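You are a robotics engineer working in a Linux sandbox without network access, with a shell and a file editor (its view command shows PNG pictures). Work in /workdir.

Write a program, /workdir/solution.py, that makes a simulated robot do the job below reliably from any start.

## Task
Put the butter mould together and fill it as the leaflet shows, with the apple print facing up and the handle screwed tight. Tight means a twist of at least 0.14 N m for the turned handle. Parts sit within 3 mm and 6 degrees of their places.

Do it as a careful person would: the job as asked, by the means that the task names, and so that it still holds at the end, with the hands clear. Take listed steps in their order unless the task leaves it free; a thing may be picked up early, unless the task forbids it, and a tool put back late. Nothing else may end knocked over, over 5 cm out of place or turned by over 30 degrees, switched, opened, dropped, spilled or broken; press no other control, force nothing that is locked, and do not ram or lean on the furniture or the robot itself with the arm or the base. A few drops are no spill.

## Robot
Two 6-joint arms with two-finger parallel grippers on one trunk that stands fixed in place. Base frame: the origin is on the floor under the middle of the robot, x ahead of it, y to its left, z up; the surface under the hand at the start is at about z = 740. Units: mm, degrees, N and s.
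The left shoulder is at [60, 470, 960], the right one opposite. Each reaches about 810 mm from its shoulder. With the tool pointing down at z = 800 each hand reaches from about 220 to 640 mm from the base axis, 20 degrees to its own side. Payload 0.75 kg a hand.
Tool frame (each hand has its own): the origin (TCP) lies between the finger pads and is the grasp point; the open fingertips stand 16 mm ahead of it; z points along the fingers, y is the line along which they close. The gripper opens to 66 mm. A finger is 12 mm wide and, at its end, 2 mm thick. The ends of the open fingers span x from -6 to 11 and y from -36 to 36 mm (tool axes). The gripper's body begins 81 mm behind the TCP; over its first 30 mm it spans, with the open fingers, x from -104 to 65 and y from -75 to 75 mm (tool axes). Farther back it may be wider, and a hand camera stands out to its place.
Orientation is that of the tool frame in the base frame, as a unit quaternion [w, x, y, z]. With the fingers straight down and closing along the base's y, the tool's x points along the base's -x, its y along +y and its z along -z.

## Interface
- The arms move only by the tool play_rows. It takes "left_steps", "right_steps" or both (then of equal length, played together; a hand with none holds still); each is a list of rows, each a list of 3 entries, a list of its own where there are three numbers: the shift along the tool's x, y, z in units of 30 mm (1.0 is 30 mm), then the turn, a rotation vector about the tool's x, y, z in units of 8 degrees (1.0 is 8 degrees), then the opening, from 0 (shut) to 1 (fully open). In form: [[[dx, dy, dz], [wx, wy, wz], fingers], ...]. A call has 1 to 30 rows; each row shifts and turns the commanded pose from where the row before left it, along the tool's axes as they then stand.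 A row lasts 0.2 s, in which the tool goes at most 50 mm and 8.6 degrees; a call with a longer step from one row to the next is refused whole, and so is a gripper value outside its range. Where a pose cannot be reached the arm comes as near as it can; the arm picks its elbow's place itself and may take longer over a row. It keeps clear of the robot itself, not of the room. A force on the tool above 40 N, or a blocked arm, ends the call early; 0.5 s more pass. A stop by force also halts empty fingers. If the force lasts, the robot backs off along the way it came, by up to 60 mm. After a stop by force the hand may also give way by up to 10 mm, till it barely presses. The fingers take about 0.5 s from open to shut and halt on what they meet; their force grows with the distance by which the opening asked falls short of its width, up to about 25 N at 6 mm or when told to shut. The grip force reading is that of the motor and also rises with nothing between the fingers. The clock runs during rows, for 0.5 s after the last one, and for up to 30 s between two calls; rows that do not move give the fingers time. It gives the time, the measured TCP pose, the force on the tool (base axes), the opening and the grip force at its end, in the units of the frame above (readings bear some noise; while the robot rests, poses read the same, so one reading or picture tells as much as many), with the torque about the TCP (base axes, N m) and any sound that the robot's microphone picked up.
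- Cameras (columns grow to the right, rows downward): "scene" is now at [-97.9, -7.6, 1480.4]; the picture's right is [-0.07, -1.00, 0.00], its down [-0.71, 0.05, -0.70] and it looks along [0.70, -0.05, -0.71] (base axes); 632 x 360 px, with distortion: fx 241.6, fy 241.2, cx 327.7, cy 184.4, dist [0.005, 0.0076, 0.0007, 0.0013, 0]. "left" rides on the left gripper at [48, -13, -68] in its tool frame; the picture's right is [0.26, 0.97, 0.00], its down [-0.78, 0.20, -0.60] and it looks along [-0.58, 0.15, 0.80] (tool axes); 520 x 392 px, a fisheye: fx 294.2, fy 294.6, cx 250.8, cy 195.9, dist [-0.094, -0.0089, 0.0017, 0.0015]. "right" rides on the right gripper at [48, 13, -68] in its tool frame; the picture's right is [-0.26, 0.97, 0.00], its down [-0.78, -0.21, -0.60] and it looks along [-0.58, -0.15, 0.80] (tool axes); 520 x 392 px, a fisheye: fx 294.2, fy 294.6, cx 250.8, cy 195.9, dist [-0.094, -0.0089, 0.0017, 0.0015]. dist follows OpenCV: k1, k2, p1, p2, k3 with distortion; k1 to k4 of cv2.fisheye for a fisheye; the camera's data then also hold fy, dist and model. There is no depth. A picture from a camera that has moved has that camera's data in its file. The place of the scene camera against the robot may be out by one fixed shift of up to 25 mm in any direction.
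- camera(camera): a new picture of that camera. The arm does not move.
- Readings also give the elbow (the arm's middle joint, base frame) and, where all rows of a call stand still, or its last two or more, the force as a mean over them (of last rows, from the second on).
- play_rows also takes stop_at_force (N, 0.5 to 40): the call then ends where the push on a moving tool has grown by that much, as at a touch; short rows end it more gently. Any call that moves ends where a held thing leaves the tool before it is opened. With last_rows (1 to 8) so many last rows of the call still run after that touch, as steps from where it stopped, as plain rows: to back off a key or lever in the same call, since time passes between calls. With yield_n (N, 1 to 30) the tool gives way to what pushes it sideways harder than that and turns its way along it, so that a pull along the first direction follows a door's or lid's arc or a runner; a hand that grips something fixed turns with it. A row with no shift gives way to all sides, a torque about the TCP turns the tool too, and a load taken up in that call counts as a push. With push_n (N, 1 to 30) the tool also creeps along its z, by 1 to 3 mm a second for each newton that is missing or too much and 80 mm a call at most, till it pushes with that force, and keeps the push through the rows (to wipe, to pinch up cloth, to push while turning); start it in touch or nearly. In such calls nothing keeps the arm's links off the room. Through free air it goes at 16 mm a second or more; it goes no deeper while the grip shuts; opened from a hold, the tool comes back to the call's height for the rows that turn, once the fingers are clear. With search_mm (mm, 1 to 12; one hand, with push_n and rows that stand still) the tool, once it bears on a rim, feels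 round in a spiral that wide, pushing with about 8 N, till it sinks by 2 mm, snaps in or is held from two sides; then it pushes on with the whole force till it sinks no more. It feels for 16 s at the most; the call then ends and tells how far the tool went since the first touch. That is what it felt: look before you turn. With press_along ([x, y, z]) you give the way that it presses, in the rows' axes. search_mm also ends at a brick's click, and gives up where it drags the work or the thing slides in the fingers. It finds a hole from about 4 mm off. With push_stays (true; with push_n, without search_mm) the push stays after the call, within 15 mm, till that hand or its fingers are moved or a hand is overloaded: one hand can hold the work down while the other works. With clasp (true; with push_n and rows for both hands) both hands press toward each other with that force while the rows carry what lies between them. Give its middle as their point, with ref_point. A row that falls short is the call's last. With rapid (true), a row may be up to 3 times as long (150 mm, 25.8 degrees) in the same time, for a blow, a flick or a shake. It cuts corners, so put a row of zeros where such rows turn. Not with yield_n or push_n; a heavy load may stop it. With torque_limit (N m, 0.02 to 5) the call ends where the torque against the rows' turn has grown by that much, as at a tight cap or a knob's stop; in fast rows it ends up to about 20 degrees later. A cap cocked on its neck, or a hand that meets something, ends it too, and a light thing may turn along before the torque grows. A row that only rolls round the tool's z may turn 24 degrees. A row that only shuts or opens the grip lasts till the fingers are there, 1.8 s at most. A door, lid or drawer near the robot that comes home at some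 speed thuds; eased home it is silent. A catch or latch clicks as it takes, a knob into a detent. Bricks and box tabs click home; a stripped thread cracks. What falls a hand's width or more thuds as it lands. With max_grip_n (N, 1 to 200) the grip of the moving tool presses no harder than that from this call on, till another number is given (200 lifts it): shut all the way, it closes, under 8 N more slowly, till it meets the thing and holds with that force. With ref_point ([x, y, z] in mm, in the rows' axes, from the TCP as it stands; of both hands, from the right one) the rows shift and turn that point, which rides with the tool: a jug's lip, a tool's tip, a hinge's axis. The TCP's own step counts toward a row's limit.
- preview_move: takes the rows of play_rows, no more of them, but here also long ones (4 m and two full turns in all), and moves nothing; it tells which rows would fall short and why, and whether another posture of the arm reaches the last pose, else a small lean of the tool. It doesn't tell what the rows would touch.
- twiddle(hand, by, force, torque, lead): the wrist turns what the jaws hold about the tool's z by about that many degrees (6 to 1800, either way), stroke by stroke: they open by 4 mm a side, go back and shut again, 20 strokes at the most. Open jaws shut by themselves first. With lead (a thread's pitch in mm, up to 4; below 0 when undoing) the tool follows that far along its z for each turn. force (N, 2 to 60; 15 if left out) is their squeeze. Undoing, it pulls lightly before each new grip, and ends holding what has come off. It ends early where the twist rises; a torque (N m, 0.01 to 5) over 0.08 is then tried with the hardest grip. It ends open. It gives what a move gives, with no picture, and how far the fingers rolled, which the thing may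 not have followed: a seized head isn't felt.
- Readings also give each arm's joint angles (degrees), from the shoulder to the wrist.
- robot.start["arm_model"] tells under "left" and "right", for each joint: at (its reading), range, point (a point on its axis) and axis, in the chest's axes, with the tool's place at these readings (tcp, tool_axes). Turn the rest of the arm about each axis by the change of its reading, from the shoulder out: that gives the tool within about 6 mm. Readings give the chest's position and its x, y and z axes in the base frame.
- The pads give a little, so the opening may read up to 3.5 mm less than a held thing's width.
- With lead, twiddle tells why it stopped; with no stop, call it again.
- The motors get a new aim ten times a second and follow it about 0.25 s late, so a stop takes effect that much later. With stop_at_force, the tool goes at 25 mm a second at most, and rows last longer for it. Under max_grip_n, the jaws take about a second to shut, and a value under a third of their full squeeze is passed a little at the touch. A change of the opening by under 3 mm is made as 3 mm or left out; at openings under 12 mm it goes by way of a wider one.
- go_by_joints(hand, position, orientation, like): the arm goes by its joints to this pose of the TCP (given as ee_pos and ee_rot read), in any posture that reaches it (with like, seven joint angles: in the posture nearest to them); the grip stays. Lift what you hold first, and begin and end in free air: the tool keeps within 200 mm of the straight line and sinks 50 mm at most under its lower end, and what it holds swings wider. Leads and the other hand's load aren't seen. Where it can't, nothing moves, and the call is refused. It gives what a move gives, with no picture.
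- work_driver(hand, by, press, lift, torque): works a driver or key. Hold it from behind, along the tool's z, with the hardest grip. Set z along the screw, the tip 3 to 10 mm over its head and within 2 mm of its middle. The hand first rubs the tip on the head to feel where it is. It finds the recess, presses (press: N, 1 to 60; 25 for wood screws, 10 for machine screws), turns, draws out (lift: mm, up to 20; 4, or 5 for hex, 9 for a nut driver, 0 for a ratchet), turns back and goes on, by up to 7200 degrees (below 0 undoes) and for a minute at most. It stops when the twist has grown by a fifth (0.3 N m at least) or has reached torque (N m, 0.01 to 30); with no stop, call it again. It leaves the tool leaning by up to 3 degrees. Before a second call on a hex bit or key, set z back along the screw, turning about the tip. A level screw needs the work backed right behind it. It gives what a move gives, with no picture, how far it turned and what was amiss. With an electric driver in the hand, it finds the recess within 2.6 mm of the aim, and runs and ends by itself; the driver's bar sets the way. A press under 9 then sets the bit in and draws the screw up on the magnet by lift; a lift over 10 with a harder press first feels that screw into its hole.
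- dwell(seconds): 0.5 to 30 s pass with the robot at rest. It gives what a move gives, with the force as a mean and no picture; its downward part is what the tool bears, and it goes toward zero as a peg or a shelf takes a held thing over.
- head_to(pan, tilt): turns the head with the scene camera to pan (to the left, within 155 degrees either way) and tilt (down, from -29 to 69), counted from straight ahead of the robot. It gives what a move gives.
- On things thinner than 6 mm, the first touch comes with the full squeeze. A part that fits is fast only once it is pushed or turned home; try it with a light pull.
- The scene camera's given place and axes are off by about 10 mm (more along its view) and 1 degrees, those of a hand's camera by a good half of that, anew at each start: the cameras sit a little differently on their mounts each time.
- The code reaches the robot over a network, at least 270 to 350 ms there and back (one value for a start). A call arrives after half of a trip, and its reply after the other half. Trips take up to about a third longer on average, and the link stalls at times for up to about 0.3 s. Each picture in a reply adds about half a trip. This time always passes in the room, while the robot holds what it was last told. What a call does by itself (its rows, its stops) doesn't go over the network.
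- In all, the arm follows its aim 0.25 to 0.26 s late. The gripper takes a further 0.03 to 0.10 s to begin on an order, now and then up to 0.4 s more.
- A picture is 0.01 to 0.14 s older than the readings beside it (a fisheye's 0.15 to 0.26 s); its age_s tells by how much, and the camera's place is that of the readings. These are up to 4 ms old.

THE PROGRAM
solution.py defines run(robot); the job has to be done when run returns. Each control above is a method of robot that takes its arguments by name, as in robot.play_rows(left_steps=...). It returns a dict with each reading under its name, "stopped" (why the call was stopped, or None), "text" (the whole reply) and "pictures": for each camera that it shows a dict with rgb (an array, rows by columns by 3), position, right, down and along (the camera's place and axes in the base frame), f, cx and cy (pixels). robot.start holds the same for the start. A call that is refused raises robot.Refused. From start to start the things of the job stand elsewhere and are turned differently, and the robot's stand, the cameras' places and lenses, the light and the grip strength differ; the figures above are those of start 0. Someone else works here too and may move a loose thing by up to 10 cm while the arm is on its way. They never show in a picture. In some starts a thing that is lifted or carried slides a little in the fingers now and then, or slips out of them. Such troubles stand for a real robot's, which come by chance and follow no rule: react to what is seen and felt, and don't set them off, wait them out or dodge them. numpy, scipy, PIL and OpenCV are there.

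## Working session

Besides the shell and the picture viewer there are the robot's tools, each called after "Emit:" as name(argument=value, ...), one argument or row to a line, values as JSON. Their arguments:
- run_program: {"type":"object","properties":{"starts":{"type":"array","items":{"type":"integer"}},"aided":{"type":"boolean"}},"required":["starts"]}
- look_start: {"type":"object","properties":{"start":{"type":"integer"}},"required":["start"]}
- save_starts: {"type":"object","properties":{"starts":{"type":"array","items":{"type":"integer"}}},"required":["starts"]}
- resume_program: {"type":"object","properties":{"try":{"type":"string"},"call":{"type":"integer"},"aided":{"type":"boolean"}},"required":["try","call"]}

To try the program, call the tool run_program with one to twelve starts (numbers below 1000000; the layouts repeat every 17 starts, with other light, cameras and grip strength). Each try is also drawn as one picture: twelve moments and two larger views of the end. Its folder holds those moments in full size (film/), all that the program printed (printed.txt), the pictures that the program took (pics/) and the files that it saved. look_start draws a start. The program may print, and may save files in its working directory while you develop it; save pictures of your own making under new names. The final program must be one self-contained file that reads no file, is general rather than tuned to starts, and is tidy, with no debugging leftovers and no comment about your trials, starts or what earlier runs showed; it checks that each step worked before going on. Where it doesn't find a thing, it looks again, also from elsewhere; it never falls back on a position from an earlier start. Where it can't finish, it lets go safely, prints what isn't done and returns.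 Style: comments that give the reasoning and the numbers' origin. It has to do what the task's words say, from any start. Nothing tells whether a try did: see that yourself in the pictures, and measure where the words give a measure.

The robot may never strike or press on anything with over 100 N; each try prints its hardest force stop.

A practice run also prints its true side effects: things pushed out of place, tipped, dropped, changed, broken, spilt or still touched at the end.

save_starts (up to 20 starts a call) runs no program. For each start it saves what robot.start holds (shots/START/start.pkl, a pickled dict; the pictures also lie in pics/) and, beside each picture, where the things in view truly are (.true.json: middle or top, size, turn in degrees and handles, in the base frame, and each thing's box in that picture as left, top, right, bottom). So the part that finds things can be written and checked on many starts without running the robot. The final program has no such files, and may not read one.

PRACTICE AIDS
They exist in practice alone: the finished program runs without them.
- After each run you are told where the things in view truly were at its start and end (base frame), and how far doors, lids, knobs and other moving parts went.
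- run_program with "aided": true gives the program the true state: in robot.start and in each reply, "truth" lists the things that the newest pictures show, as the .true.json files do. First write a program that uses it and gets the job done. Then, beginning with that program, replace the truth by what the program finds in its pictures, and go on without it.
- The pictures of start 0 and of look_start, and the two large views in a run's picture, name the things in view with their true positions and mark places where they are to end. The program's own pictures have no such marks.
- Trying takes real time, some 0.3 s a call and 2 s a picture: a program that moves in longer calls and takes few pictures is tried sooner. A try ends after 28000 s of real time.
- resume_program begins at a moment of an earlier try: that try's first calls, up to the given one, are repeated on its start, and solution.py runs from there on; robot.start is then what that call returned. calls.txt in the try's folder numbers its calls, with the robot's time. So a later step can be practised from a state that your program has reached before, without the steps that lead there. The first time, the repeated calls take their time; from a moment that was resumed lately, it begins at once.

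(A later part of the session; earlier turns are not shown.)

```bash
cd /workdir; sed -n 1,299p src/h_job.py
```

```text
# ----------------------------------------------------------- seeing the table

def hand_pose(x, y, z, azimuth=0.0, lean=0.0):
    return shift(x, y, z) @ turn(z=azimuth) @ turn(y=-lean) @ DOWN


# Views (x, y, z, azimuth, lean) that cover the left half of the table from different sides.
SURVEY = np.array([(330, 380, 980, 0, 0), (290, 130, 980, 0, 0), (330, 200, 960, -50, 10), (490, 160, 970, 0, 0),
                   (480, 330, 960, -70, 0), (530, 400, 970, -10, 0), (400, 200, 970, 70, 0)])
PARKED = (260, 640, 1000, 40, 0)

# The leaflet's steps. Each kind's seats on the base: their places along it and their height; how far above
# its seat a part first meets others; and about how far above it the fingers let go. They do not fit between
# the walls and the butter or the pressing board, and an end held further down would lever the sides over.
# The handle's seat is where its thread begins.
Fit = collections.namedtuple("Fit", "places height entry drop")
FITS = {
    "print": Fit([0], 24, 9, 0),
    "side": Fit([0], 14.3, 22, 0),
    "end": Fit([-56.9, 56.9], 24.7, 66, 16),
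    "clamp": Fit([-74.35, 74.35], 66.5, 24, 0),
    "butter": Fit([0], 36, 54, 30),
    "press": Fit([0], 80, 10.5, 8),
    "handle": Fit([0], 100, 10.5, 0),
}
SHUT_IN_BY = {"print": "side", "side": "clamp", "end": "clamp", "butter": "press", "press": "handle"}
RIM = 90.5  # height of the walls


class Bench:
    """Both arms, and what they know of the table. One arm works at a time; the other one is parked."""

    def __init__(self, robot):
        self.robot, self.world = robot, World()
        self.arms = [Arm(self.world, robot, side) for side in ("left", "right")]
        self.mould = guises("base", 1)[0]  # what to look for when the base is lost
        self.homes = {}  # for each kind of thing, its pose when it was first touched

    @property
    def base(self):
        return self.bodies("base")[0]

    def bodies(self, kind):
        return [b for b in self.world.bodies if b.kind == kind]

    def fitted(self, kind):
        return [b for b in self.bodies(kind) if b.parent in self.bodies("base")]

    def home(self, rack):
        """Where a rack stood before it was touched. Found anew, it may be known the other way round."""
        home = self.homes.get(rack.kind, rack.pose())
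        return home if home[:3, 0] @ rack.pose()[:3, 0] > 0 else home @ turn(z=180)

    def missing(self):
        return [kind for kind, count in COUNTS.items() if len(self.bodies(kind)) < count]

    def seats(self, kind):
        """The poses that a kind of part may take, in the base's axes: for each place both ways round."""
        fit, sides = FITS[kind], sorted(self.fitted("side"), key=lambda b: b.local[1, 3])
        if kind == "side":
            return np.array([turn(z=a) @ shift(y=-35.8, z=fit.height) for a in (0, 0, 180, 180)])
        seats = [shift(x, 0, fit.height) for x in fit.places]
        if kind == "handle":
            seats = [b.local @ shift(z=fit.height - FITS["press"].height) for b in self.fitted("press")] or seats
        elif len(sides) == 2 and kind != "print":
            # The sides have a millimetre of play, and their grooves and notches with them.
            near, far = (b.local @ shift(z=0 if b.lean else 70) for b in sides)
            pairs = [(apply(near, (x, 0, 0)), apply(far, (-x, 0, 0))) for x in fit.places]
            seats = [shift(*(a + b)[:2] / 2, fit.height) @ turn(z=(heading(b - a) - 90) * (len(pairs) > 1))
                     for a, b in pairs]
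        return np.array([seat @ turn(z=a) for seat in seats for a in (0, 180)])

    def seat_of(self, body):
        """The number of the place that the body is seated in, or None. The fits themselves bound it sideways."""
        slack = {"side": [5, 5, 2.8, 12, 5, 6], "handle": [5, 5, 7, 8, 8, 360]}.get(body.kind, [5, 5, 2.8, 5, 5, 6])
        for k, seat in enumerate(self.seats(body.kind) if body.parent is self.base else ()):
            off = unstep(inv(seat) @ body.local)
            off[2] = max(off[2], -off[2] - 6)  # nothing can lie under its seat; that is the picture's error
            if (off * np.where(np.arange(6) == 2, 1, np.sign(off)) < slack).all():
                return k // 2

    def open_seats(self, kind):
        filled = [self.seat_of(body) for body in self.bodies(kind)]
        return [k for k in range(2 * COUNTS[kind]) if k // 2 not in filled]

    def nearest_arm(self, point):
        return self.arms[int(point[1] < 0)]

    def mirrored(self, arm, x, y, z, azimuth, lean):
        """The joints for a pose given for the left arm."""
        k = np.sign(SHOULDER[arm.side][1])
        return within_reach(arm, hand_pose(x, k * y, z, k * azimuth, lean), 0)

    def park(self, arm):
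        if not arm.parked:
            arm.travel(self.mirrored(arm, *PARKED))
            arm.parked = True

    def go(self, arm, q):
        self.park(arm.other)
        arm.parked = False
        arm.travel(q)

    def leans(self, body):
        """The leans that a body may have; a clamp keeps the sides upright."""
        holder = getattr(body.parent, "kind", None)
        return (0,) if holder == "base" and (body.kind != "side" or self.fitted("clamp")) else LEANS.get(holder, (0,))

    def locate(self, picture, body, plays=(0, 3, 10), enough=0.75):
        """Matches a body, allowing for a lean, for a nudge to it or to what it stands in, and for an arm that
        reads worse than usual. Returns how well it fitted."""
        def suppose(guess):
            play, lean = guess
            picture.arm.tool.loosen(min(play, 3) * np.array([1, 1, 1, 0.15, 0.15, 0.15]))
            body.root().loosen(play * ON_TABLE * [1, 1, 1, 1, 1, 0.7], axes=pose(None, body.root().middle()))
            if body.parent:
                body.loosen(min(play, 2) * np.array([0.5, 0.5, 0.3, 1.5, 1.5, 0.5]))
            elif body.kind == "handle":  # lying, it can tip by 11 degrees from its knob onto its foot
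                body.loosen([0, 0, 0, 0, min(2 * play, 7), 0], axes=body.pose() @ shift(-16.7, 0, 22.4))
            if len(leans) > 1:
                loose = np.array([0.1, 0.2, 0, 0.7, 0, 0.1] if body.kind == "side" else [0.2, 0.1, 0, 0, 0.7, 0.1])
                body.loosen(loose * (1 if lean == body.lean or body.parent.kind == "base" else 3))
            body.set_lean(lean)

        leans = self.leans(body)
        guesses = {(play, lean): 0.05 * (k + (lean != body.lean)) for k, play in enumerate(plays) for lean in leans}
        share = self.world.follow(picture, body, suppose, guesses, enough)
        # The fit may have undone the guess.
        body.lean = max(leans, key=lambda lean: (body.pose() @ inv(body.tilt(lean)))[2, 2])
        return share

    def observe(self, picture, skip=()):
        """Corrects all that a picture shows. Returns how well each body fitted (None: not in view)."""
        near = [b for b in self.world.bodies if b not in skip and (b.kind == "base" or len(self.leans(b)) > 1)]
        # Slid along its length, the base still shows its long edges in their places, but fits under 0.68.
        seen = {b: self.locate(picture, b, enough=0.68) if b.kind == "base" else self.locate(picture, b, [0], 0.85)
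                for b in near if self.world.in_view(picture, b)}
        return {**seen, **self.world.observe(picture, [*skip, *seen])}

    def look(self, arm):
        picture = arm.picture()
        return picture, self.observe(picture)

    def views_of(self, arm, point, distances):
        """Looks at a point from straight ahead, from the left and from the right."""
        for distance, swing in zip(distances, (0, 60, -60)):
            self.go(arm, viewpoint(arm, point, distance, swing))
            yield self.look(arm)

    def scene_picture(self):
        for arm in self.arms:
            self.park(arm)
        data = self.robot.camera(camera="scene")["pictures"]["scene"]
        if self.world.scene_camera is None:
            U, _, V = np.linalg.svd(np.c_[data["right"], data["down"], data["along"]])
            stated = pose(U @ V, data["position"])
            self.world.scene_camera = Frame(self.world, None, stated, [15, 15, 18, 0.8, 0.8, 0.8])
        picture = Picture(data, white_balance(data["rgb"]))
        self.world.mask_robot(picture)
        return picture

    def calibrate(self):
        """Each hand camera learns its place from its fingers' outlines, and each arm its offsets from the base,
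        which is large and easy to find. Returns the pictures of the base."""
        self.arms[0].call("head_to", pan=0, tilt=48)
        hints = [T[0][:3, 3] for T in proposals(self.world, [self.scene_picture()], self.mould, True, 3)]
        # Failing those, the hand looks at the table's middle, its left and its right.
        hints += [np.array([x, y, TABLE]) for x, y in ((450, 0), (400, 220), (400, -220))]
        pictures = []
        for arm in self.arms:
            self.go(arm, self.mirrored(arm, *SURVEY[0]))
            for width in (30, 66):
                arm.set_opening(width)
                picture, fingers = arm.picture(mask=False), Fingers(arm.width)
                self.world.match(picture, arm.tool, lambda T: Sighting(picture, fingers, T))
            while not self.bodies("base"):
                if not hints:
                    raise Trouble("the base is not to be found")
                self.go(arm, viewpoint(arm, hints[0], 340))
                find(self.world, [arm.picture()], self.mould, hints.pop(0))
            pictures += [picture for picture, _ in self.views_of(arm, self.base.middle(), (340, 260, 260))]
        return pictures

    def take_stock(self, looks, pictures=(), near=None):
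        """Forgets the things that the looks did not show in their places, and searches the pictures for what lacks."""
        world, tally, lacking = self.world, collections.Counter(), self.missing()
        pictures = [*pictures, *(picture for picture, _ in looks)]
        for _, seen in looks:
            for body, share in seen.items():
                if share is not None and (near is None or norm(body.middle() - near) < 200):
                    # In the mould wood shows poorly on wood, so there one sighting outweighs several misses.
                    # A side shows well; a poor fit may be that of one which has toppled outward.
                    worth = 3 * ramp(share, 0.55, 0.75) if body.kind == "side" else 3
                    tally[body] += -1 if not share else worth if body in self.fitted(body.kind) else 1
        for body in sorted(world.bodies, key=lambda b: b.parent is not None):
            members = body.group()[1:] or [body] if "rack" in body.kind else body.group()
            # A part in the mould may be hidden by those that come after it, or by one that fell on it.
            shut_in = any(tally[b] > 0 for b in self.fitted(SHUT_IN_BY.get(body.kind)))
            hidden = body in self.fitted(body.kind) and (lacking or shut_in)
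            if body in world.bodies and not hidden and sum(tally[b] for b in members) < (-1 if body.parent else 0):
                note("LOST", body.kind)
                self.forget(body.root() if "rack" in body.root().kind else body)  # a rack is found best with its boards
        with world.reviewing():
            map_table(world, pictures)
            for kind in COUNTS:
                while len(self.bodies(kind)) < COUNTS[kind] and self.search(kind, pictures, near):
                    pass
            if not self.bodies("slate"):
                find(world, pictures, guises("slate", 1)[0], near)
            map_table(world, pictures)

    def forget(self, body):
        if body.kind == "base":
            self.mould = [(b.kind, inv(body.pose()) @ b.pose()) for b in body.group()]
        elif body.kind in FITS:
            self.world.lost[body.kind] = body.pose()
        self.world.bodies = [b for b in self.world.bodies if not b.rides_on(body)]

    def search(self, kind, pictures, near):
        """Looks for a part in its rack, on the table and in the mould. Returns whether it was found."""
        world = self.world
        if kind == "base" or not self.bodies("base"):
            return kind == "base" and find(world, pictures, self.mould, near)
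        rack, slots = RACK_SLOTS.get(kind, (None, ()))
        due = all(not self.open_seats(earlier) for earlier in list(FITS)[:list(FITS).index(kind)])
        groups = guises(kind, 0 if self.bodies(rack) else COUNTS[kind] - len(self.bodies(kind)))
        seats = self.seats(kind)[self.open_seats(kind)[::2]] if due and world.handled[kind] else ()
        found = (any(find_in(world, pictures, kind, holder, T, lean)
                     for holder in self.bodies(rack) for lean in LEANS[rack] for T in slots)
                 or any(find(world, pictures, group, near) for group in groups)
                 or any(find_in(world, pictures, kind, self.base, T) for T in seats))
        body = world.bodies[-1]
        if found and body.parent is None and body.kind in world.lost:  # it may have fallen into its seat
            body.attach(self.base)
            if self.seat_of(body) is None:
                body.attach(None)
        return found

    def survey(self, pictures=()):
        """Looks over the whole table, and again from shifted places as long as something lacks. The last of
        them are as far out as the hands go, to see behind the racks."""
        for offset in ((0, 0, 0, 0, 0), (-40, 50, -30, 25, 10), (30, -40, -40, -25, 15), (75, 30, 0, -10, 0)):
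            looks = []
            for arm in sorted(self.arms, key=lambda arm: arm.parked):
                for view in SURVEY + offset:
                    self.go(arm, self.mirrored(arm, *view))
                    looks.append(self.look(arm))
            scene = self.scene_picture()
            for base in self.bodies("base"):
                self.world.see(scene, base)
            self.take_stock(looks, [scene, *pictures])
            if not self.missing():
                return
            pictures = []
        raise Trouble("not to be found: " + ", ".join(self.missing()))


# ---------------------------------------------------------------- single acts

class Hands(Bench):
    """Picking up, setting down, sliding, fitting and screwing.
    Each act raises Trouble unless it is seen or felt to work."""

    def confirm(self, arm, body):
        """Takes a picture, which has to show the body about where it is expected."""
        picture = arm.picture()
        was = inv(arm.pose()) @ body.pose()  #D
        share = self.locate(picture, body)
        note("confirm", body.kind, share, unstep(inv(was) @ inv(arm.pose()) @ body.pose()))
        self.observe(picture, [body])
        if not share:
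            raise Trouble(f"the {body.kind} is not where it was")

    def check_hold(self, arm):
        """Measures how the part sits in the fingers, between which it may have slid or swung."""
        def suppose(guess):
            slid, swung = guess or (0, 0)
            arm.held.local = shift(slid, 0, 10) @ turn(y=swung) @ shift(z=-10) @ arm.held.local  # about the tips
            tip = 2.5 if arm.held.kind == "handle" else 0.2  # the pads keep a board square, but not a round knob
            sigma = [2.5, 0.1, 6, tip, 4, tip] if guess else [0.7, 0.1, 0.7, 0.2, 0.9, 0.2]
            arm.held.loosen(sigma, axes=arm.pose())

        def doubt():
            # A part slides out of the fingers; only a push takes it deeper, and by a few millimetres.
            return max(-(arm.held.local @ inv(was))[2, 3] - 3, 0) / 50

        was = arm.held.local
        if arm.width < arm.grip.width - 5:
            raise Trouble(f"the {arm.held.kind} has slipped out")
        # Few edges tell a board's place along its length, so each stretch of it is searched by itself.
        guesses = {None: 0, **{(slid, 0): 0.03 + abs(slid) / 600 for slid in range(-12, 13, 4)}}
        # A touch at one end swings a part far, most readily the butter in its light grip.
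        guesses.update({(0, swung): 0.08 if arm.held.kind == "butter" else 0.2 for swung in (-30, -15, 15, 30)})
        picture = arm.picture()
        share = self.world.follow(picture, arm.held, suppose, guesses, 0.93, doubt)
        note("hold", share, unstep(inv(arm.held.local @ arm.grip.after)))
        if not share:
            raise Trouble(f"the {arm.held.kind} is not seen in the hand")
        return picture
```

```bash
cd /workdir; sed -n 376,620p src/h_job.py; grep -n "butter" src/b_shapes.py src/d_world.py src/c_vision.py src/e_find.py src/i_steps.py
```

```text
    def withdraw(self, arm):
        """Opens the fingers a little and takes them straight up."""
        held, arm.held = arm.width, None
        if arm.opening < held + 5:
            arm.set_opening(held + 11)
            if arm.width < arm.opening - 4:
                # The fingers press on walls from within and would lift them: they go up barely open.
                note("WEDGED", held, arm.width)
                arm.set_opening(held + 1.5)
        arm.rise(APPROACH)

    def set_down(self, arm, goal):
        """Stands the held part on the table."""
        def above(height):
            # If the part has swung farther than the hand can follow, the table is left to turn it back.
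            T = goal @ inv(body.local)
            return shift(z=height) @ (T if over_table(T) > -3 else goal @ arm.grip.after)

        body = arm.held
        self.go(arm, arm.joints_for(above(25)))
        with contextlib.suppress(Trouble):  # seen or not, it has to be put down
            self.check_hold(arm)
        arm.settle(above(8), 2.0)
        arm.line(above(-3), 2)
        if body.pose()[2, 3] > goal[2, 3] + 2:
            arm.line(above(-7), 2)
        note("set down", unstep(inv(goal) @ body.pose()))
        body.attach(None)
        body.set_pose(shift(*(body.pose() - goal)[:2, 3]) @ goal)
        body.loosen(2.5 * ON_TABLE, [1, 1, 0, 0, 0, 1], pose(None, body.middle()))
        self.withdraw(arm)
        self.confirm(arm, body)

    def carry(self, arm, body, grip, goal):
        self.pick(arm, body, grip)
        self.set_down(arm, goal)

    def slide(self, arm, body, grip, goal):
        """Slides a thing, and the rack that it may stand in, along the table."""
        self.reach_for(arm, body, grip)
        if grip.width:
            self.shut_on(arm, body, grip)
        # Shut fingers are sent down by the print board's thickness: that presses them on it, but not on the table.
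        start, end = (shift(z=0 if grip.width else -12) @ T for T in (arm.pose(), goal @ grip.after))
        arm.line(start)
        arm.line(end, 3, start)
        root = body.root()
        root.set_pose(goal @ inv(body.pose()) @ root.pose())
        root.loosen(4 * ON_TABLE, axes=pose(None, root.middle()))
        if "rack" in root.kind:  # the board may have slipped along its slot and left the rack behind
            body.attach(None)
            root.loosen([9, 0, 0, 0, 0, 0])
            body.attach(root)
        self.withdraw(arm)
        self.confirm(arm, body)

    def check_mould(self, arm):
        """Measures the held part and the mould under it in one picture."""
        def shares():
            seen = self.observe(picture, [arm.held])
            note("mould", [(b.kind, round(float(seen[b]), 2)) for b in self.base.group() if seen.get(b) is not None])
            return {body: seen[body] > 0 for body in self.base.group() if seen.get(body) is not None}

        picture = self.check_hold(arm)
        found = shares()
        if 2 * sum(found.values()) < len(found):
            any(self.locate(picture, body) for body in found)
            found = shares()
            if 3 * sum(found.values()) < len(found):
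                raise Trouble("the mould is not as it was")

    def shaken(self):
        """After a push the mould may have slid a little, and its parts within their play."""
        self.base.loosen(0.7 * ON_TABLE)
        for part in self.base.group()[1:]:
            part.loosen([0.3, 0.3, 0.05, 0.3, 0.1, 0.1])

    def lower_into(self, arm, seat):
        """Lowers the held part into its seat (a function that gives its pose), or as near as the fingers can go."""
        def above(height, aside=0.0):
            return shift(z=height) @ seat() @ shift(aside) @ inv(body.local)

        def miss():
            return unstep(inv(seat()) @ body.pose())

        body, entry, aside = arm.held, FITS[arm.held.kind].entry, 0.0
        if body.kind == "butter":
            # From straight above, it can hide the whole mould. So that is first measured from a step back,
            # and from a step toward the camera's side.
            for offset in ((90, 0), (20, 65 * np.sign(arm.MOUNT[arm.side][1]))):
                T = above(entry + 30)
                self.go(arm, within_reach(arm, shift(*T[:2, :2] @ offset) @ T, 0))
                self.check_mould(arm)
        self.go(arm, arm.joints_for(above(entry + 25)))
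        for next_aside in (0, 1.2, -1.2, 0):
            self.check_mould(arm)
            note("wait", miss())
            if over_table(above(0)) < -3:
                raise Trouble(f"the {body.kind} has swung too far in the fingers")
            for height, within in [(entry + 11, 1.2)] + [(entry + 5, 0.9)] * 3:
                arm.settle(above(height, aside), within)
                self.check_mould(arm)
                note("hover", miss())
                if within < 1 and (np.abs(miss() - [aside, 0, height, 0, 0, 0]) < [1.5, 1.5, 3.5, 3, 2, 2]).all():
                    break
            tips = apply(inv(self.base.pose()) @ above(0), np.array(Fingers(arm.width).corners)[:, 0])[..., 2].min()
            drop = max(RIM + 2.5 - tips, 0) if body.kind in ("butter", "press") else FITS[body.kind].drop
            # An end that just misses the grooves spreads the sides; swayed along them, it lets them fall back onto it.
            sways = [0, 1.3, -1.3] if body.kind == "end" else []
            # The shake leaves the hand within 3 mm of its command, at full stretch 6; more means the part is on a rim.
            lag = 4.5 + 3 * arm.stretch(arm.q)
            while height > drop and miss()[2] < height + lag:
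                height = max(height - (9 if sways or height > entry else 12), drop - 1)
                sway = sways.pop(0) if sways else aside * (height > entry - 10 or body.kind == "side")
                arm.line(above(height, sway), 2)
                note("down", height, miss(), np.array(arm.reply[arm.side + "_force"]))
                if body.kind == "end" and miss()[2] > entry + 0.5:
                    break  # pressed on a side's top, it would swing in the fingers and lever the side out of its slot
            if 2.5 < miss()[2] - drop < lag - 1:
                arm.line(above(2 * drop - 1 - miss()[2]), 2)
                note("lag", miss())
            if miss()[2] > 4.5 and body.kind in ("print", "side"):
                arm.feel_in(8, 4)  # only the base is firm enough to be felt over
            self.shaken()
            self.check_mould(arm)
            note("end", miss())
            # The walls leave the butter 3 mm of play each way, so they do not centre it.
            for _ in range(4 * (body.kind == "butter")):
                if miss()[2] < entry - 3 and norm(miss()[:2]) > 0.9 and abs(miss()[4]) < 6:
                    arm.settle(above(drop), 0.9, 3)
                    self.check_mould(arm)
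                    note("centred", miss())
            # A handle that is half way down its screw has taken hold of it, and must not be lifted again.
            if miss()[2] < drop + (6 if body.kind == "handle" else 3.8) and (np.abs(miss()[:2]) < 5).all():
                return
            note("AGAIN", body.kind, miss())
            # A side that has tipped came down with one end on the slot's rim: it has to go toward the other.
            aside = aside + 1.8 * np.sign(miss()[4]) if body.kind == "side" and abs(miss()[4]) > 1.5 else next_aside
            arm.rise(max(entry + 15 - miss()[2], 10))
        raise Trouble(f"the {body.kind} does not go in")

    def fit(self, arm, number):
        """Puts the held part into the seat of that number."""
        def seat():
            return self.base.pose() @ self.seats(body.kind)[number]

        body = arm.held
        self.lower_into(arm, seat)
        # Let go, the part settles somewhere between where it was held and its seat.
        resting = seat() @ step(unstep(inv(seat()) @ body.pose()) * [0.5, 0.5, 0, 0, 0, 0.5])
        body.attach(self.base)
        body.set_pose(resting)
        body.loosen(np.zeros(6), 0)
        self.withdraw(arm)
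        picture = arm.picture()
        self.observe(picture, [body])
        sigma, plays = np.array([0.7, 0.7, 1, 0.8, 0.8, 0.7]), {1.2: 0, 4: 0.08, 9: 0.16}
        share = self.world.follow(picture, body, lambda play: body.loosen(play * sigma), plays, 0.75)
        note("seated", body.kind, share, unstep(inv(seat()) @ body.pose()), [b.lean for b in self.fitted("side")])
        if not share or self.seat_of(body) is None:
            raise Trouble(f"the {body.kind} is not seen in its seat")
        # It lies on its seat, which is known better than a picture from above can tell.
        body.set_pose(seat() @ step(unstep(inv(seat()) @ body.pose()) * [1, 1, 0.3, 0.3, 0.3, 1]))
        body.loosen([0, 0, 0.2, 0.2, 0.2, 0], [1, 1, 0.3, 0.3, 0.3, 1])

    def straighten(self, side):
        """Stands a leaning side upright by narrowing the fingers round its top."""
        _, arm, grip, _ = best_transfer(self.world, side, pinches(76, 20, 0, 12, (0, -20, 20)), side.upright())
        note("STRAIGHTEN", arm and arm.side)
        if not arm:
            raise Trouble("a leaning side is out of reach")
        self.reach_for(arm, side, grip)
        self.ease_shut(arm, side, grip)
        self.shaken()
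        self.withdraw(arm)
        self.look(arm)

    def screw(self, handle):
        """Turns the handle on by one stroke of the wrist. Returns whether it is tight.

        The thread takes three turns. The twist reads up to 0.1 N m of friction, so 0.3 leaves a margin over the
        0.14 asked for. A weak grip slips before that; a twist that stays over 0.24 then still holds 0.14.
        """
        def cost(arm, grip):
            T = handle.pose() @ grip.before
            unwound = abs(arm.joints_for(T)[5] + 150) / 10
            return reach_cost(arm, T @ turn(z=150)) + unwound + 0.5 * arm.parked + arm.balks

        arm, grip = min(itertools.product(self.arms, SCREWING_GRIPS), key=lambda option: cost(*option))
        self.reach_for(arm, handle, grip)
        self.shut_on(arm, handle, grip)
        tight, start = False, arm.q[5]
        while not tight and arm.q[5] < 145 and arm.roll(160 - arm.q[5], 8, torque_limit=0.1):
            twists = []
            while len(twists) < 8 and max(twists, default=0) < 0.3 and arm.q[5] < 168:
                arm.roll(2, 1)
                twists.append(arm.twist())
            note("twist", arm.q[5], np.array(twists) * 100)
            tight = len(twists) > 1 and np.mean(twists[-2:]) > 0.24
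        # The thread's pitch is 1.5 mm.
        handle.local = handle.local @ shift(z=-1.5 * (arm.q[5] - start) / 360)
        handle.loosen([0.5, 0.5, 0.5, 0.5, 0.5, 0])
        self.shaken()
        self.withdraw(arm)
        self.confirm(arm, handle)
        note("stroke", arm.side, start, tight, unstep(inv(self.seats("handle")[0]) @ handle.local))
        return tight


src/b_shapes.py:139:    "butter": Shape("butter", [(-48.9, 48.9, -26.75, 26.75, 0, 44)], chamfer=lambda x, y, z: 1.6, inner=0),
src/b_shapes.py:140:    "held butter": Shape("butter", [(-49, 49, -26.2, 26.2, 0, 44)], chamfer=lambda x, y, z: 1.6, inner=0),  # it gives
src/d_world.py:87:        return SHAPES["held butter" if held and self.kind == "butter" else self.kind]
src/c_vision.py:24:        # shows 0.12, the racks 0.19, wood and butter over 0.28. Green tells butter from wood.
src/c_vision.py:29:        maps = {"wood": warm * (1 - yellow), "butter": warm * yellow, "table": table,
src/c_vision.py:148:            if self.shape.colour == "butter":
src/c_vision.py:151:                sure *= 1 - self.picture.sample(self.picture.maps["butter"], outside)[0]
src/e_find.py:8:COUNTS = {"base": 1, "side": 2, "end": 2, "butter": 1, "print": 1, "press": 1, "clamp": 2, "handle": 1}
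src/e_find.py:179:        if kind in ("print", "press", "butter"):  # these look the same either way up, but for the boards' marks
src/e_find.py:182:            yield sorted(poses, key=lambda U: -U[2, 2])[:1 if kind == "butter" else 2]
src/e_find.py:207:    walls = [(b.shape, inv(b.pose()) @ body.pose()) for b in world.bodies if b.kind in ("side", "end", "butter")]
src/e_find.py:230:    # The butter may lie on its slate, or half on it.
src/e_find.py:231:    sigma = [4, 4, 4, 4, 4, 5] if kind == "butter" else ON_TABLE * [4, 4, 1, 1, 1, 15 if kind == "handle" else 5]
src/e_find.py:263:        if {kind, body.kind} != {"butter", "slate"}:
src/i_steps.py:91:        if body.kind == "butter" and now > 16 and root is body and not body.tumbled():
```

```bash
cd /workdir; ls runs | sed 's/_start.*//' | uniq -c | tr '\n' ';'; echo; for f in runs/05[0-9]*/printed.txt runs/06*/printed.txt; do grep -B12 "seated butter" $f | grep "centred\|\] end \|seated butter" | tail -2 | tr '\n' ' ' | sed "s|^|$(echo $f | cut -d/ -f2) |" | cut -c1-220; grep -q "seated butter" $f && echo; done | grep -v '^$'
```

```text
      1 002;      1 003;      1 004;      1 005;      1 006;      1 009;      1 010;      1 011;      8 012;      1 013;      1 014;      1 015;      1 016;      1 017;      1 018;      2 019;      2 020;      2 021;      3 022;      2 023;      1 024;      4 025;      1 026;      1 027;      1 028;      1 029;      2 030;      4 031;      1 032;      6 033;     10 034;      4 035;      8 036;      4 037;     10 038;      8 039;      6 040;      1 041;      1 042;     12 043;     10 044;     11 045;      1 046;     11 047;     11 048;      1 049;      1 050;      1 051;     11 052;     11 053;     11 054;      2 055;      2 056;      2 057;      1 058;     11 059;      1 060;      1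 061;      1 062;     11 063;      2 064;     11 065;      2 066;      3 067;     11 068;
```

```bash
cd /workdir; cat dev/rec.py dev/note.py; ls runs/068_start225/pics | grep png | tail -45 | tr '\n' ' '
```

```text
import pickle as _pickle
def _packed(r):
    r=dict(r)
    if r.get('pictures'):
        r['pictures']={k:{**p,'rgb':cv2.imencode('.png',np.asarray(p['rgb']))[1]} for k,p in r['pictures'].items()}
    return r
class Recorder:
    def __init__(s,robot):
        s._r=robot;s.start=robot.start;s.Refused=robot.Refused;s.pack=dict if type(robot).__name__=='Fake' else _packed
        s.log=[('start',{},s.pack(robot.start))];s.truth=robot.start.get('truth')
    def __getattr__(s,name):
        f=getattr(s._r,name)
        def g(**kw):
            r=f(**kw);s.log.append((name,kw,s.pack(r)))
            if r.get('truth'): s.truth=r['truth']
            return r
        return g
    def dump(s):
        import resource
        note('memory',resource.getrusage(0).ru_maxrss>>10)
        _pickle.dump(s.log,open('log.pkl','wb'))
np.set_printoptions(suppress=True,linewidth=170,precision=1)
def _f(x):
    if isinstance(x,(float,np.floating)): return round(float(x),2)
    if isinstance(x,dict): return ' '.join(f'{k}:{_f(v)}' for k,v in x.items())
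    if isinstance(x,tuple): return ' '.join(str(_f(v)) for v in x)
    if isinstance(x,np.ndarray): return '['+' '.join(f'{v:.1f}' for v in x.ravel())+']'
    return x
ROBOT=None
def note(*a):
    line=' '.join(str(v) for v in [f'[{len(ROBOT.log)-1+globals().get("OFFSET",0) if ROBOT else 0}]',*[_f(x) for x in a]])
    real=ROBOT is not None and type(ROBOT._r).__name__!="Fake"
    if real: open('notes.txt','a').write(line+'\n')
    if not real or str(a[0]).isupper(): print(line[:150])
351_right.png 356_right.png 361_right.png 364_right.png 368_left.png 371_left.png 375_left.png 379_left.png 384_left.png 387_left.png 389_left.png 392_left.png 397_right.png 401_right.png 406_right.png 408_right.png 415_right.png 417_right.png 420_right.png 426_right.png 428_right.png 435_right.png 438_right.png 442_right.png 447_right.png 450_right.png 454_right.png 458_right.png 461_right.png 464_right.png 466_right.png 470_right.png 481_right.png 484_right.png 487_right.png 497_right.png 501_right.png 503_right.png 513_right.png 516_right.png 518_right.png 532_right.png 534_right.png 536_right.png 538_right.png 
```

```bash
cd /workdir; ls runs/*/notes.txt | wc -l; ls runs/*/log.pkl | wc -l; for f in runs/04[4-9]*/notes.txt runs/05[0-9]*/notes.txt runs/06*/notes.txt; do grep -q "seated butter" $f || continue; echo "$(echo $f | cut -d/ -f2) $(grep -B14 'seated butter' $f | grep -c centred) $(grep -B14 'seated butter' $f | grep 'centred\|\] end \|seated butter' | tail -2 | tr '\n' ' ')" | cut -c1-200; done
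```

```text
143
77
044_start100 1 [472] centred [0.4 0.4 32.5 0.0 0.0 0.1] [475] seated butter 0.8 [0.3 0.4 0.1 0.1 0.1 -0.6] [0, 0] 
044_start84 1 [408] centred [0.1 0.8 24.6 0.4 0.2 0.3] [411] seated butter 0.73 [0.1 1.1 0.2 -0.2 0.2 0.3] [0, 0] 
044_start85 1 [388] centred [-0.2 -0.3 29.0 0.1 0.1 0.1] [391] seated butter 0.69 [0.1 0.4 0.1 -0.2 0.3 0.2] [0, 0] 
044_start87 1 [373] centred [-0.1 -0.5 32.0 -0.3 -0.0 0.1] [376] seated butter 0.91 [0.4 -0.7 -1.4 -0.2 1.4 0.0] [0, 0] 
044_start88 2 [323] centred [0.0 -0.4 29.3 -0.1 0.0 -0.1] [326] seated butter 0.91 [-0.8 0.2 -2.8 -0.6 -0.2 -0.0] [0, 0] 
044_start89 0 [299] end [-0.1 0.2 32.2 0.0 0.1 0.0] [302] seated butter 0.84 [1.0 -0.3 -1.7 -0.0 1.2 -0.3] [0, 0] 
044_start90 1 [367] centred [0.2 0.5 30.5 0.0 -0.0 0.0] [370] seated butter 0.84 [1.0 -0.1 -1.4 0.8 -1.4 -0.3] [0, 0] 
044_start91 1 [378] centred [0.3 0.1 29.7 0.1 -0.0 0.1] [381] seated butter 0.82 [-1.5 -0.3 -1.3 -0.0 2.2 0.1] [0, 0] 
044_start92 1 [386] centred [0.8 0.0 31.2 -0.2 -0.1 0.1] [389] seated butter 0.95 [0.5 0.5 0.1 -0.5 0.1 -0.1] [0, 0] 
044_start93 0 [384] end [-0.7 -0.5 27.2 -0.1 0.3 -0.0] [387] seated butter 0.85 [-1.3 -0.3 -1.3 0.4 0.6 0.2] [0, 0] 
045_start141 0 [344] end [0.4 -0.7 30.8 -0.1 -0.4 -0.2] [347] seated butter 0.75 [0.7 -0.2 -0.8 0.4 -0.9 0.7] [0, 0] 
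045_start142 2 [376] centred [0.3 -0.5 32.2 0.0 -0.0 -0.1] [379] seated butter 0.81 [0.5 -0.3 -1.9 0.6 -0.2 -0.4] [0, 0] 
045_start143 0 [390] end [0.1 0.2 29.4 0.1 -0.1 -0.1] [393] seated butter 0.83 [-1.4 -1.1 -2.8 1.0 -0.2 -0.0] [0, 0] 
045_start144 1 [382] centred [-0.0 -0.4 30.4 -0.3 -0.0 -0.2] [385] seated butter 0.88 [1.2 -0.5 -1.6 -0.1 0.4 0.1] [0, 0] 
045_start151 1 [429] centred [-0.4 -0.3 31.1 -0.1 0.1 -0.2] [432] seated butter 0.69 [-0.2 0.6 -0.2 -0.3 0.1 -0.0] [0, 0] 
045_start94 0 [375] end [0.1 -0.7 21.9 -0.1 0.1 0.1] [378] seated butter 0.92 [-0.1 -0.4 -1.4 0.2 0.8 -0.0] [0, 0] 
045_start95 1 [352] centred [0.1 -0.6 28.7 -0.2 -0.0 -0.0] [355] seated butter 0.92 [-1.0 0.4 -2.4 -0.9 -0.5 -0.1] [0, 0] 
045_start96 0 [344] end [0.0 0.4 28.5 0.2 0.0 -0.0] [347] seated butter 0.75 [0.2 0.7 0.2 -0.2 0.2 -0.0] [0, 0] 
045_start97 1 [407] centred [0.5 0.2 32.8 0.2 0.3 0.1] [410] seated butter 0.78 [0.4 -0.4 -2.4 0.4 1.2 -0.1] [0, 0] 
045_start98 0 [391] end [-0.4 -0.5 29.4 -0.2 -0.1 -0.3] [394] seated butter 0.71 [0.3 -0.5 0.4 0.1 0.1 -0.5] [0, 0] 
045_start99 0 [318] end [-0.7 -0.3 28.4 -0.2 0.5 -0.4] [321] seated butter 0.94 [-0.2 -0.5 -2.4 0.1 0.7 -0.1] [0, 0] 
047_start145 2 [379] centred [-0.1 0.3 32.2 0.1 -0.0 0.1] [382] seated butter 0.72 [-0.3 0.8 -0.0 -0.4 -0.3 0.1] [0, 0] 
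047_start146 0 [371] end [-0.4 0.5 28.7 -0.2 0.0 -0.1] [374] seated butter 0.94 [0.8 -0.0 -2.8 0.8 0.2 -0.2] [0, 0] 
047_start147 3 [464] centred [-0.7 0.1 30.5 -0.0 0.2 -0.2] [467] seated butter 0.93 [-2.6 -0.7 -0.4 0.6 -1.1 0.5] [0, 0] 
047_start148 1 [417] centred [-0.1 -0.8 30.6 0.1 0.1 0.1] [420] seated butter 0.76 [0.8 -0.8 -1.5 0.2 1.0 0.1] [0, 0] 
047_start149 0 [389] end [-0.3 0.4 28.8 -0.1 -0.1 0.1] [392] seated butter 0.74 [-0.9 -0.1 -0.2 -0.3 1.0 0.6] [0, 0] 
047_start150 3 [327] centred [-0.0 0.2 33.5 0.1 -0.0 -0.1] [330] seated butter 0.97 [0.5 -0.0 -1.8 0.7 -0.4 -0.2] [0, 0] 
047_start152 0 [421] end [-0.1 -0.3 26.5 -0.3 0.0 0.3] [424] seated butter 0.91 [1.0 -0.5 -1.9 2.0 0.4 -0.2] [0, 0] 
047_start153 2 [414] centred [-0.6 0.0 17.5 0.1 -0.0 -0.0] [417] seated butter 0.94 [0.6 -0.2 -2.1 -0.0 0.9 -0.3] [0, 0] 
047_start154 0 [387] end [0.5 0.1 30.0 -0.1 -0.1 0.1] [390] seated butter 0.96 [0.1 -0.2 -0.3 0.0 0.1 -0.7] [0, 0] 
047_start155 1 [388] centred [0.3 -0.6 31.5 -0.0 -0.1 -0.2] [391] seated butter 0.73 [0.1 -0.0 -0.9 -0.2 0.4 -0.7] [0, 0] 
047_start168 3 [421] centred [-0.7 -0.2 31.0 -0.0 0.2 -0.1] [424] seated butter 0.69 [-0.7 0.0 -0.8 -0.1 -0.6 -0.3] [0, 0] 
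050_start164 2 [535] centred [-0.2 -0.8 30.8 -0.3 0.1 -0.0] [538] seated butter 0.88 [0.2 -0.8 -3.1 0.3 1.3 -0.1] [0, 0] 
052_start167 0 [326] end [-0.2 -0.7 33.4 -0.2 0.4 0.2] [329] seated butter 0.95 [-0.4 -1.3 -1.8 0.5 0.5 0.7] [0, 0] 
052_start169 0 [525] end [-0.5 -0.5 28.7 -0.3 -0.3 -0.1] [528] seated butter 0.65 [0.1 -0.1 -1.0 0.1 -0.2 0.2] [0, 0] 
052_start170 1 [368] centred [0.3 -0.4 17.8 -0.1 0.1 -0.4] [371] seated butter 0.96 [1.2 -0.4 -1.9 -0.1 0.5 -0.4] [0, 0] 
052_start171 1 [364] centred [0.2 -0.8 27.4 -0.1 -0.3 -0.2] [367] seated butter 0.98 [-0.2 -0.6 0.2 -0.0 0.0 -0.3] [0, 0] 
052_start172 3 [408] centred [0.2 -0.1 31.5 -0.1 0.0 -0.1] [411] seated butter 0.95 [0.9 0.1 -1.6 0.7 -1.2 0.3] [0, 0] 
052_start173 3 [359] centred [-0.2 -0.4 31.7 -0.2 -0.1 -0.0] [362] seated butter 0.9 [-0.7 -1.2 -2.8 0.8 -0.1 0.4] [0, 0] 
052_start174 0 [365] end [-0.1 0.3 27.7 0.0 -0.3 0.0] [368] seated butter 0.94 [0.2 -0.2 -2.9 0.1 0.8 0.0] [0, 0] 
052_start175 0 [441] end [0.4 -0.8 20.5 -0.0 -0.4 0.2] [444] seated butter 0.9 [4.2 -0.6 -2.6 1.8 -3.9 0.7] [0, 0] 
052_start176 0 [351] end [0.5 0.6 26.8 0.0 -0.1 -0.1] [354] seated butter 0.94 [0.3 -0.3 -1.2 0.3 -0.5 -0.1] [0, 0] 
052_start177 0 [377] end [-0.1 -0.3 31.1 -0.1 -0.2 0.0] [380] seated butter 0.75 [0.8 0.3 -0.5 0.2 -0.7 0.4] [0, 0] 
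052_start181 1 [316] centred [-0.2 0.6 26.0 -0.1 -0.0 -0.1] [319] seated butter 0.85 [1.0 0.2 -1.1 0.4 -1.5 -0.3] [0, 0] 
055_start200 1 [430] centred [-0.8 0.0 29.8 -0.2 0.2 -0.1] [433] seated butter 0.94 [0.5 -0.1 -2.6 0.9 0.6 -0.2] [0, 0] 
055_start204 1 [350] centred [0.3 0.1 31.3 -0.0 -0.0 -0.1] [353] seated butter 0.96 [-0.4 0.4 -1.9 -0.9 -0.0 -0.1] [0, 0] 
060_start171 1 [382] centred [0.2 -0.3 33.9 -0.3 -0.5 -0.2] [385] seated butter 0.98 [0.1 -0.4 0.1 0.2 -0.1 -0.5] [0, 0] 
061_start204 0 [368] end [-0.2 0.2 31.3 0.0 -0.0 -0.2] [371] seated butter 0.96 [-0.1 0.1 -1.6 -1.0 -0.1 -0.2] [0, 0] 
062_start204 1 [397] centred [0.4 0.0 30.8 -0.2 -0.0 -0.1] [400] seated butter 0.66 [0.9 0.2 0.4 0.0 -0.8 -0.5] [0, 0] 
064_start213 1 [356] centred [0.5 -0.6 30.8 -0.1 -0.2 0.2] [359] seated butter 0.95 [0.6 -0.2 -1.3 -0.0 0.1 0.0] [0, 0] 
```

```bash
cd /workdir; python - <<'E'
import glob,cv2,numpy as np,os
fs=sorted(glob.glob('runs/068_start225/pics/*.png'))
i=[k for k,f in enumerate(fs) if os.path.basename(f).startswith('364_')][0]
sel=fs[i-8:i+1]+[f for f in fs if os.path.basename(f)[:3] in('379','384','387')]
ims=[]
for f in sel:
    im=cv2.imread(f);cv2.putText(im,os.path.basename(f),(5,20),0,0.6,(0,255,255),2);ims.append(im)
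cv2.imwrite('/tmp/m.png',np.vstack([np.hstack(ims[k:k+4]) for k in (0,4,8)]))
E
```

```text
(no output)
```

View /tmp/m.png

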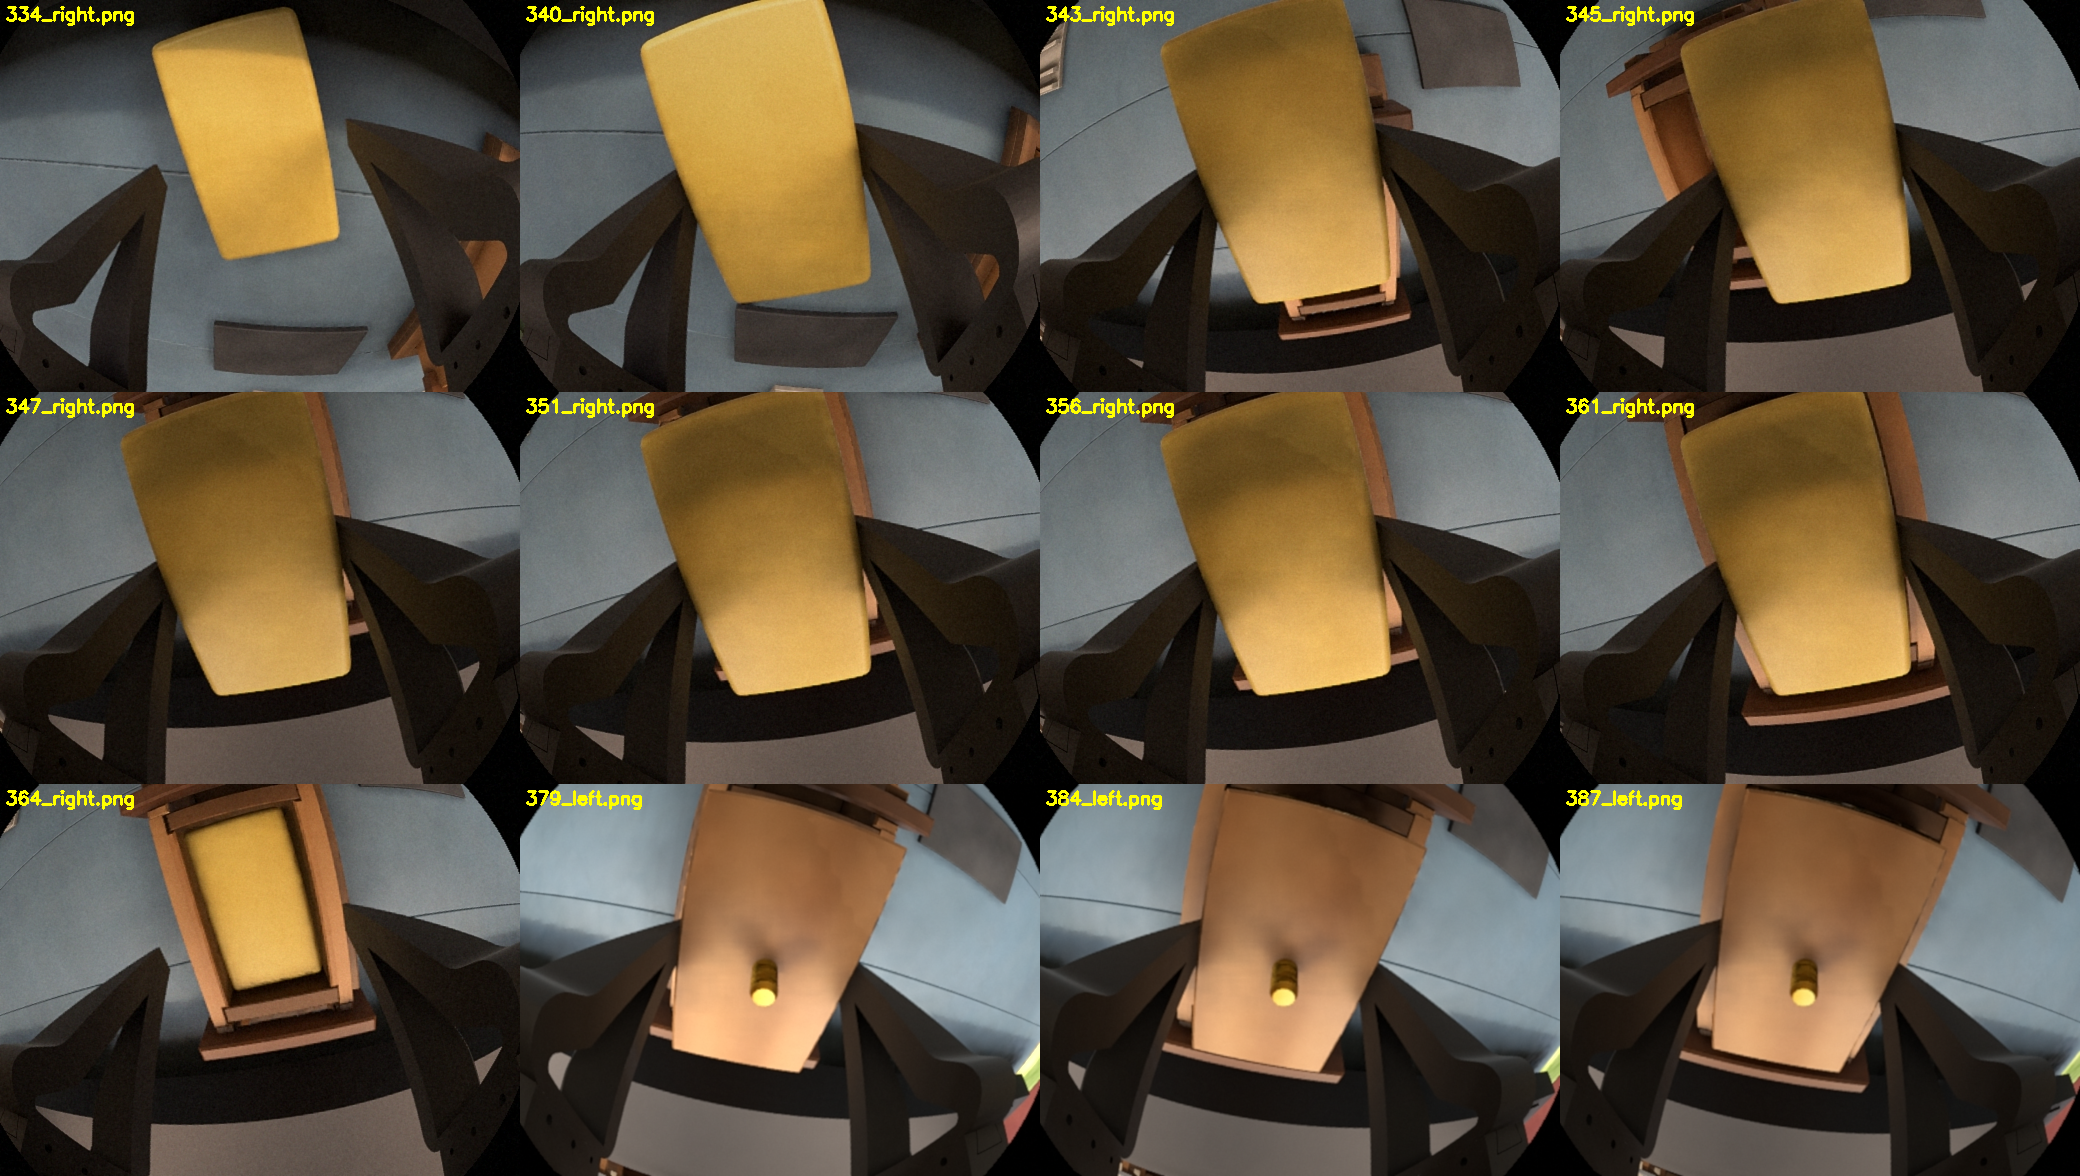

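```bash
cd /workdir; ls -la runs/*/log.pkl | awk '{print $9,int($5/1e6)}' | sed 's|runs/||;s|/log.pkl||' | tr '\n' ';'; echo; python - <<'E'
import glob,pickle
for f in sorted(glob.glob('runs/*/log.pkl')):
    b=open(f,'rb').read(4000000)
    if b'truth' in b: print(f,end=' ')
E
cat dev/replay.py; cat dev/x_4.py | sed -n 20,60p; cat dev/build.py
```

```text
003_start0 6;004_start0 6;005_start13 38;006_start13 9;009_start5 3;010_start5 2;011_start12 6;012_start0 5;012_start1 6;012_start2 5;012_start4 5;012_start5 6;012_start6 6;012_start7 5;012_start9 5;013_start11 10;014_start11 10;015_start11 1;017_start11 20;018_start11 0;019_start11 10;019_start14 8;020_start11 14;020_start14 8;021_start11 23;021_start14 13;022_start11 24;022_start14 23;022_start2 25;023_start11 33;023_start14 35;027_start14 2;028_start14 4;029_start14 3;031_start18 19;031_start23 17;032_start19 0;033_start24 38;033_start27 3;036_start44 27;036_start46 38;038_start52 21;038_start53 40;038_start54 40;038_start55 40;038_start57 32;039_start57 38;040_start79 32;040_start80 31;043_start61 40;043_start65 40;043_start74 39;044_start89 38;045_start141 37;045_start142 40;045_start143 39;045_start98 40;045_start99 40;046_start151 1;047_start149 38;047_start150 39;050_start164 24;051_start164 19;052_start167 38;055_start200 52;055_start204 39;058_start147 7;060_start171 3;061_start204 3;062_start204 5;064_start209 16;064_start213 42;066_start22 18;066_start39 18;067_start22 14;067_start39 19;067_start56 19;
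runs/003_start0/log.pkl runs/005_start13/log.pkl runs/009_start5/log.pkl runs/010_start5/log.pkl runs/011_start12/log.pkl runs/012_start0/log.pkl runs/012_start1/log.pkl runs/012_start2/log.pkl runs/012_start4/log.pkl runs/012_start5/log.pkl runs/012_start6/log.pkl runs/012_start7/log.pkl runs/012_start9/log.pkl runs/027_start14/log.pkl runs/028_start14/log.pkl runs/029_start14/log.pkl runs/066_start22/log.pkl runs/066_start39/log.pkl runs/067_start22/log.pkl runs/067_start39/log.pkl runs/067_start56/log.pkl "replay a logged run through the current solution.py: replay(run, hook)"
import sys;sys.path.insert(0,'/workdir/dev')
import dbg
from dbg import *
class Done(BaseException): pass
class Fake:
    class Refused(Exception): pass
    def __init__(s,L,stop): s.L=L;s.start=L[0][2];s.i=1;s.last=s.start;s.stop=stop
    def __getattr__(s,name):
        def g(**kw):
            if s.i>=len(s.L) or s.i>=s.stop: raise Done()
            if name=='camera':
                while s.L[s.i][0]!='camera': s.i+=1;print('skipped',s.i)
            elif s.L[s.i][0]=='camera': print('extra',s.i);return s.last
            r=s.L[s.i][2];s.i+=1
            if 'left_ee_pos' in r: s.last=r
            return r
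        return g
def replay(run,stop=10**9,patch=None,quiet=0,own=False):
    src=open(glob.glob(f'/workdir/runs/{run}*')[0]+'/solution.py' if own else '/workdir/solution.py').read()
    G={};exec(compile(src,'solution.py','exec'),G);F=Fake(load(run),stop)
    G['Recorder'].dump=lambda s:None
    n0=G['note'];G['note']=lambda *a:n0(*a) if F.i>quiet else None
    W0=G['World'].__init__
    def init(s): W0(s);G['WORLD']=s
    G['World'].__init__=init
    P0=G['Picture'].__init__;G['PICS']={}
    def pinit(s,*a,**k): P0(s,*a,**k);s.index=F.i;G['PICS']={**dict(list(G['PICS'].items())[-3:]),F.i:s}
    G['Picture'].__init__=pinit
    G['F']=F
    if patch: patch(G)
    try: G['run'](F)
    except Done: pass
    except G['Trouble'] as e: print('Trouble',e)
    return G
def trace(G,lo,hi,z=1.5):
    "print details of matches and draw overlays for pictures lo..hi"
    S=G['Sighting'];r0=S.refine;ims=G['IMS']=[]
    def refine(s,T,cov,x):
        r=r0(s,T,cov,x)
        if lo<=s.picture.index<=hi:
            kind=[k for k,v in G['SHAPES'].items() if v is s.shape]
            print('   ',s.picture.index,kind,'n',len(s.points),'view %.2f'%s.in_view,'x0',x,'x',r[0],'share %.2f col %.2f'%(r[3],s.colour_share(T@step(r[0]))))
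        return r
    S.refine=refine
    o0=G['World'].observe
    def observe(s,p,*a,**k):
        r=o0(s,p,*a,**k)
        if lo<=p.index<=hi:
            im=overlay(s,p,z);cv2.putText(im,str(p.index),(5,20),0,.6,(0,255,255),2);ims.append(im)
        return r
    G['World'].observe=observe
if __name__=='__main__':
    lo,hi=int(sys.argv[2]),int(sys.argv[3]);z=float(sys.argv[4]) if len(sys.argv)>4 else 1.5
    G=replay(sys.argv[1],hi+1,lambda G:trace(G,lo,hi,z),lo,own='own' in sys.argv)
    if G['IMS']: montage(G['IMS'],min(len(G['IMS']),2 if z>1.2 else 3))
    return J
_run=run;_Job=Job
def run(robot):
    global ROBOT
    ROBOT=robot=Recorder(robot)
    if RESUME:
        J=restore(robot,RESUME);J.survey0=J.survey
        def first(*a): del J.survey,J.calibrate,J.survey0
        J.survey=first;J.calibrate=lambda:None
        _Job.__init__=lambda s,r:None;_Job.__new__=lambda c,*a:J
    try: _run(robot)
    except SystemExit: note('END')
    finally: robot.dump()
import glob,sys
parts=sorted(glob.glob('/workdir/src/[a-y]_*.py'))
s=''.join(open(p).read() for p in parts).rstrip()+'\n'
open('/workdir/dev/sol.py','w').write(s+'\n\n'+open('/workdir/dev/note.py').read())
extra=''.join('\n\n'+open(a).read() for a in sys.argv[1:])
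open('/workdir/solution.py','w').write(s+extra)
```

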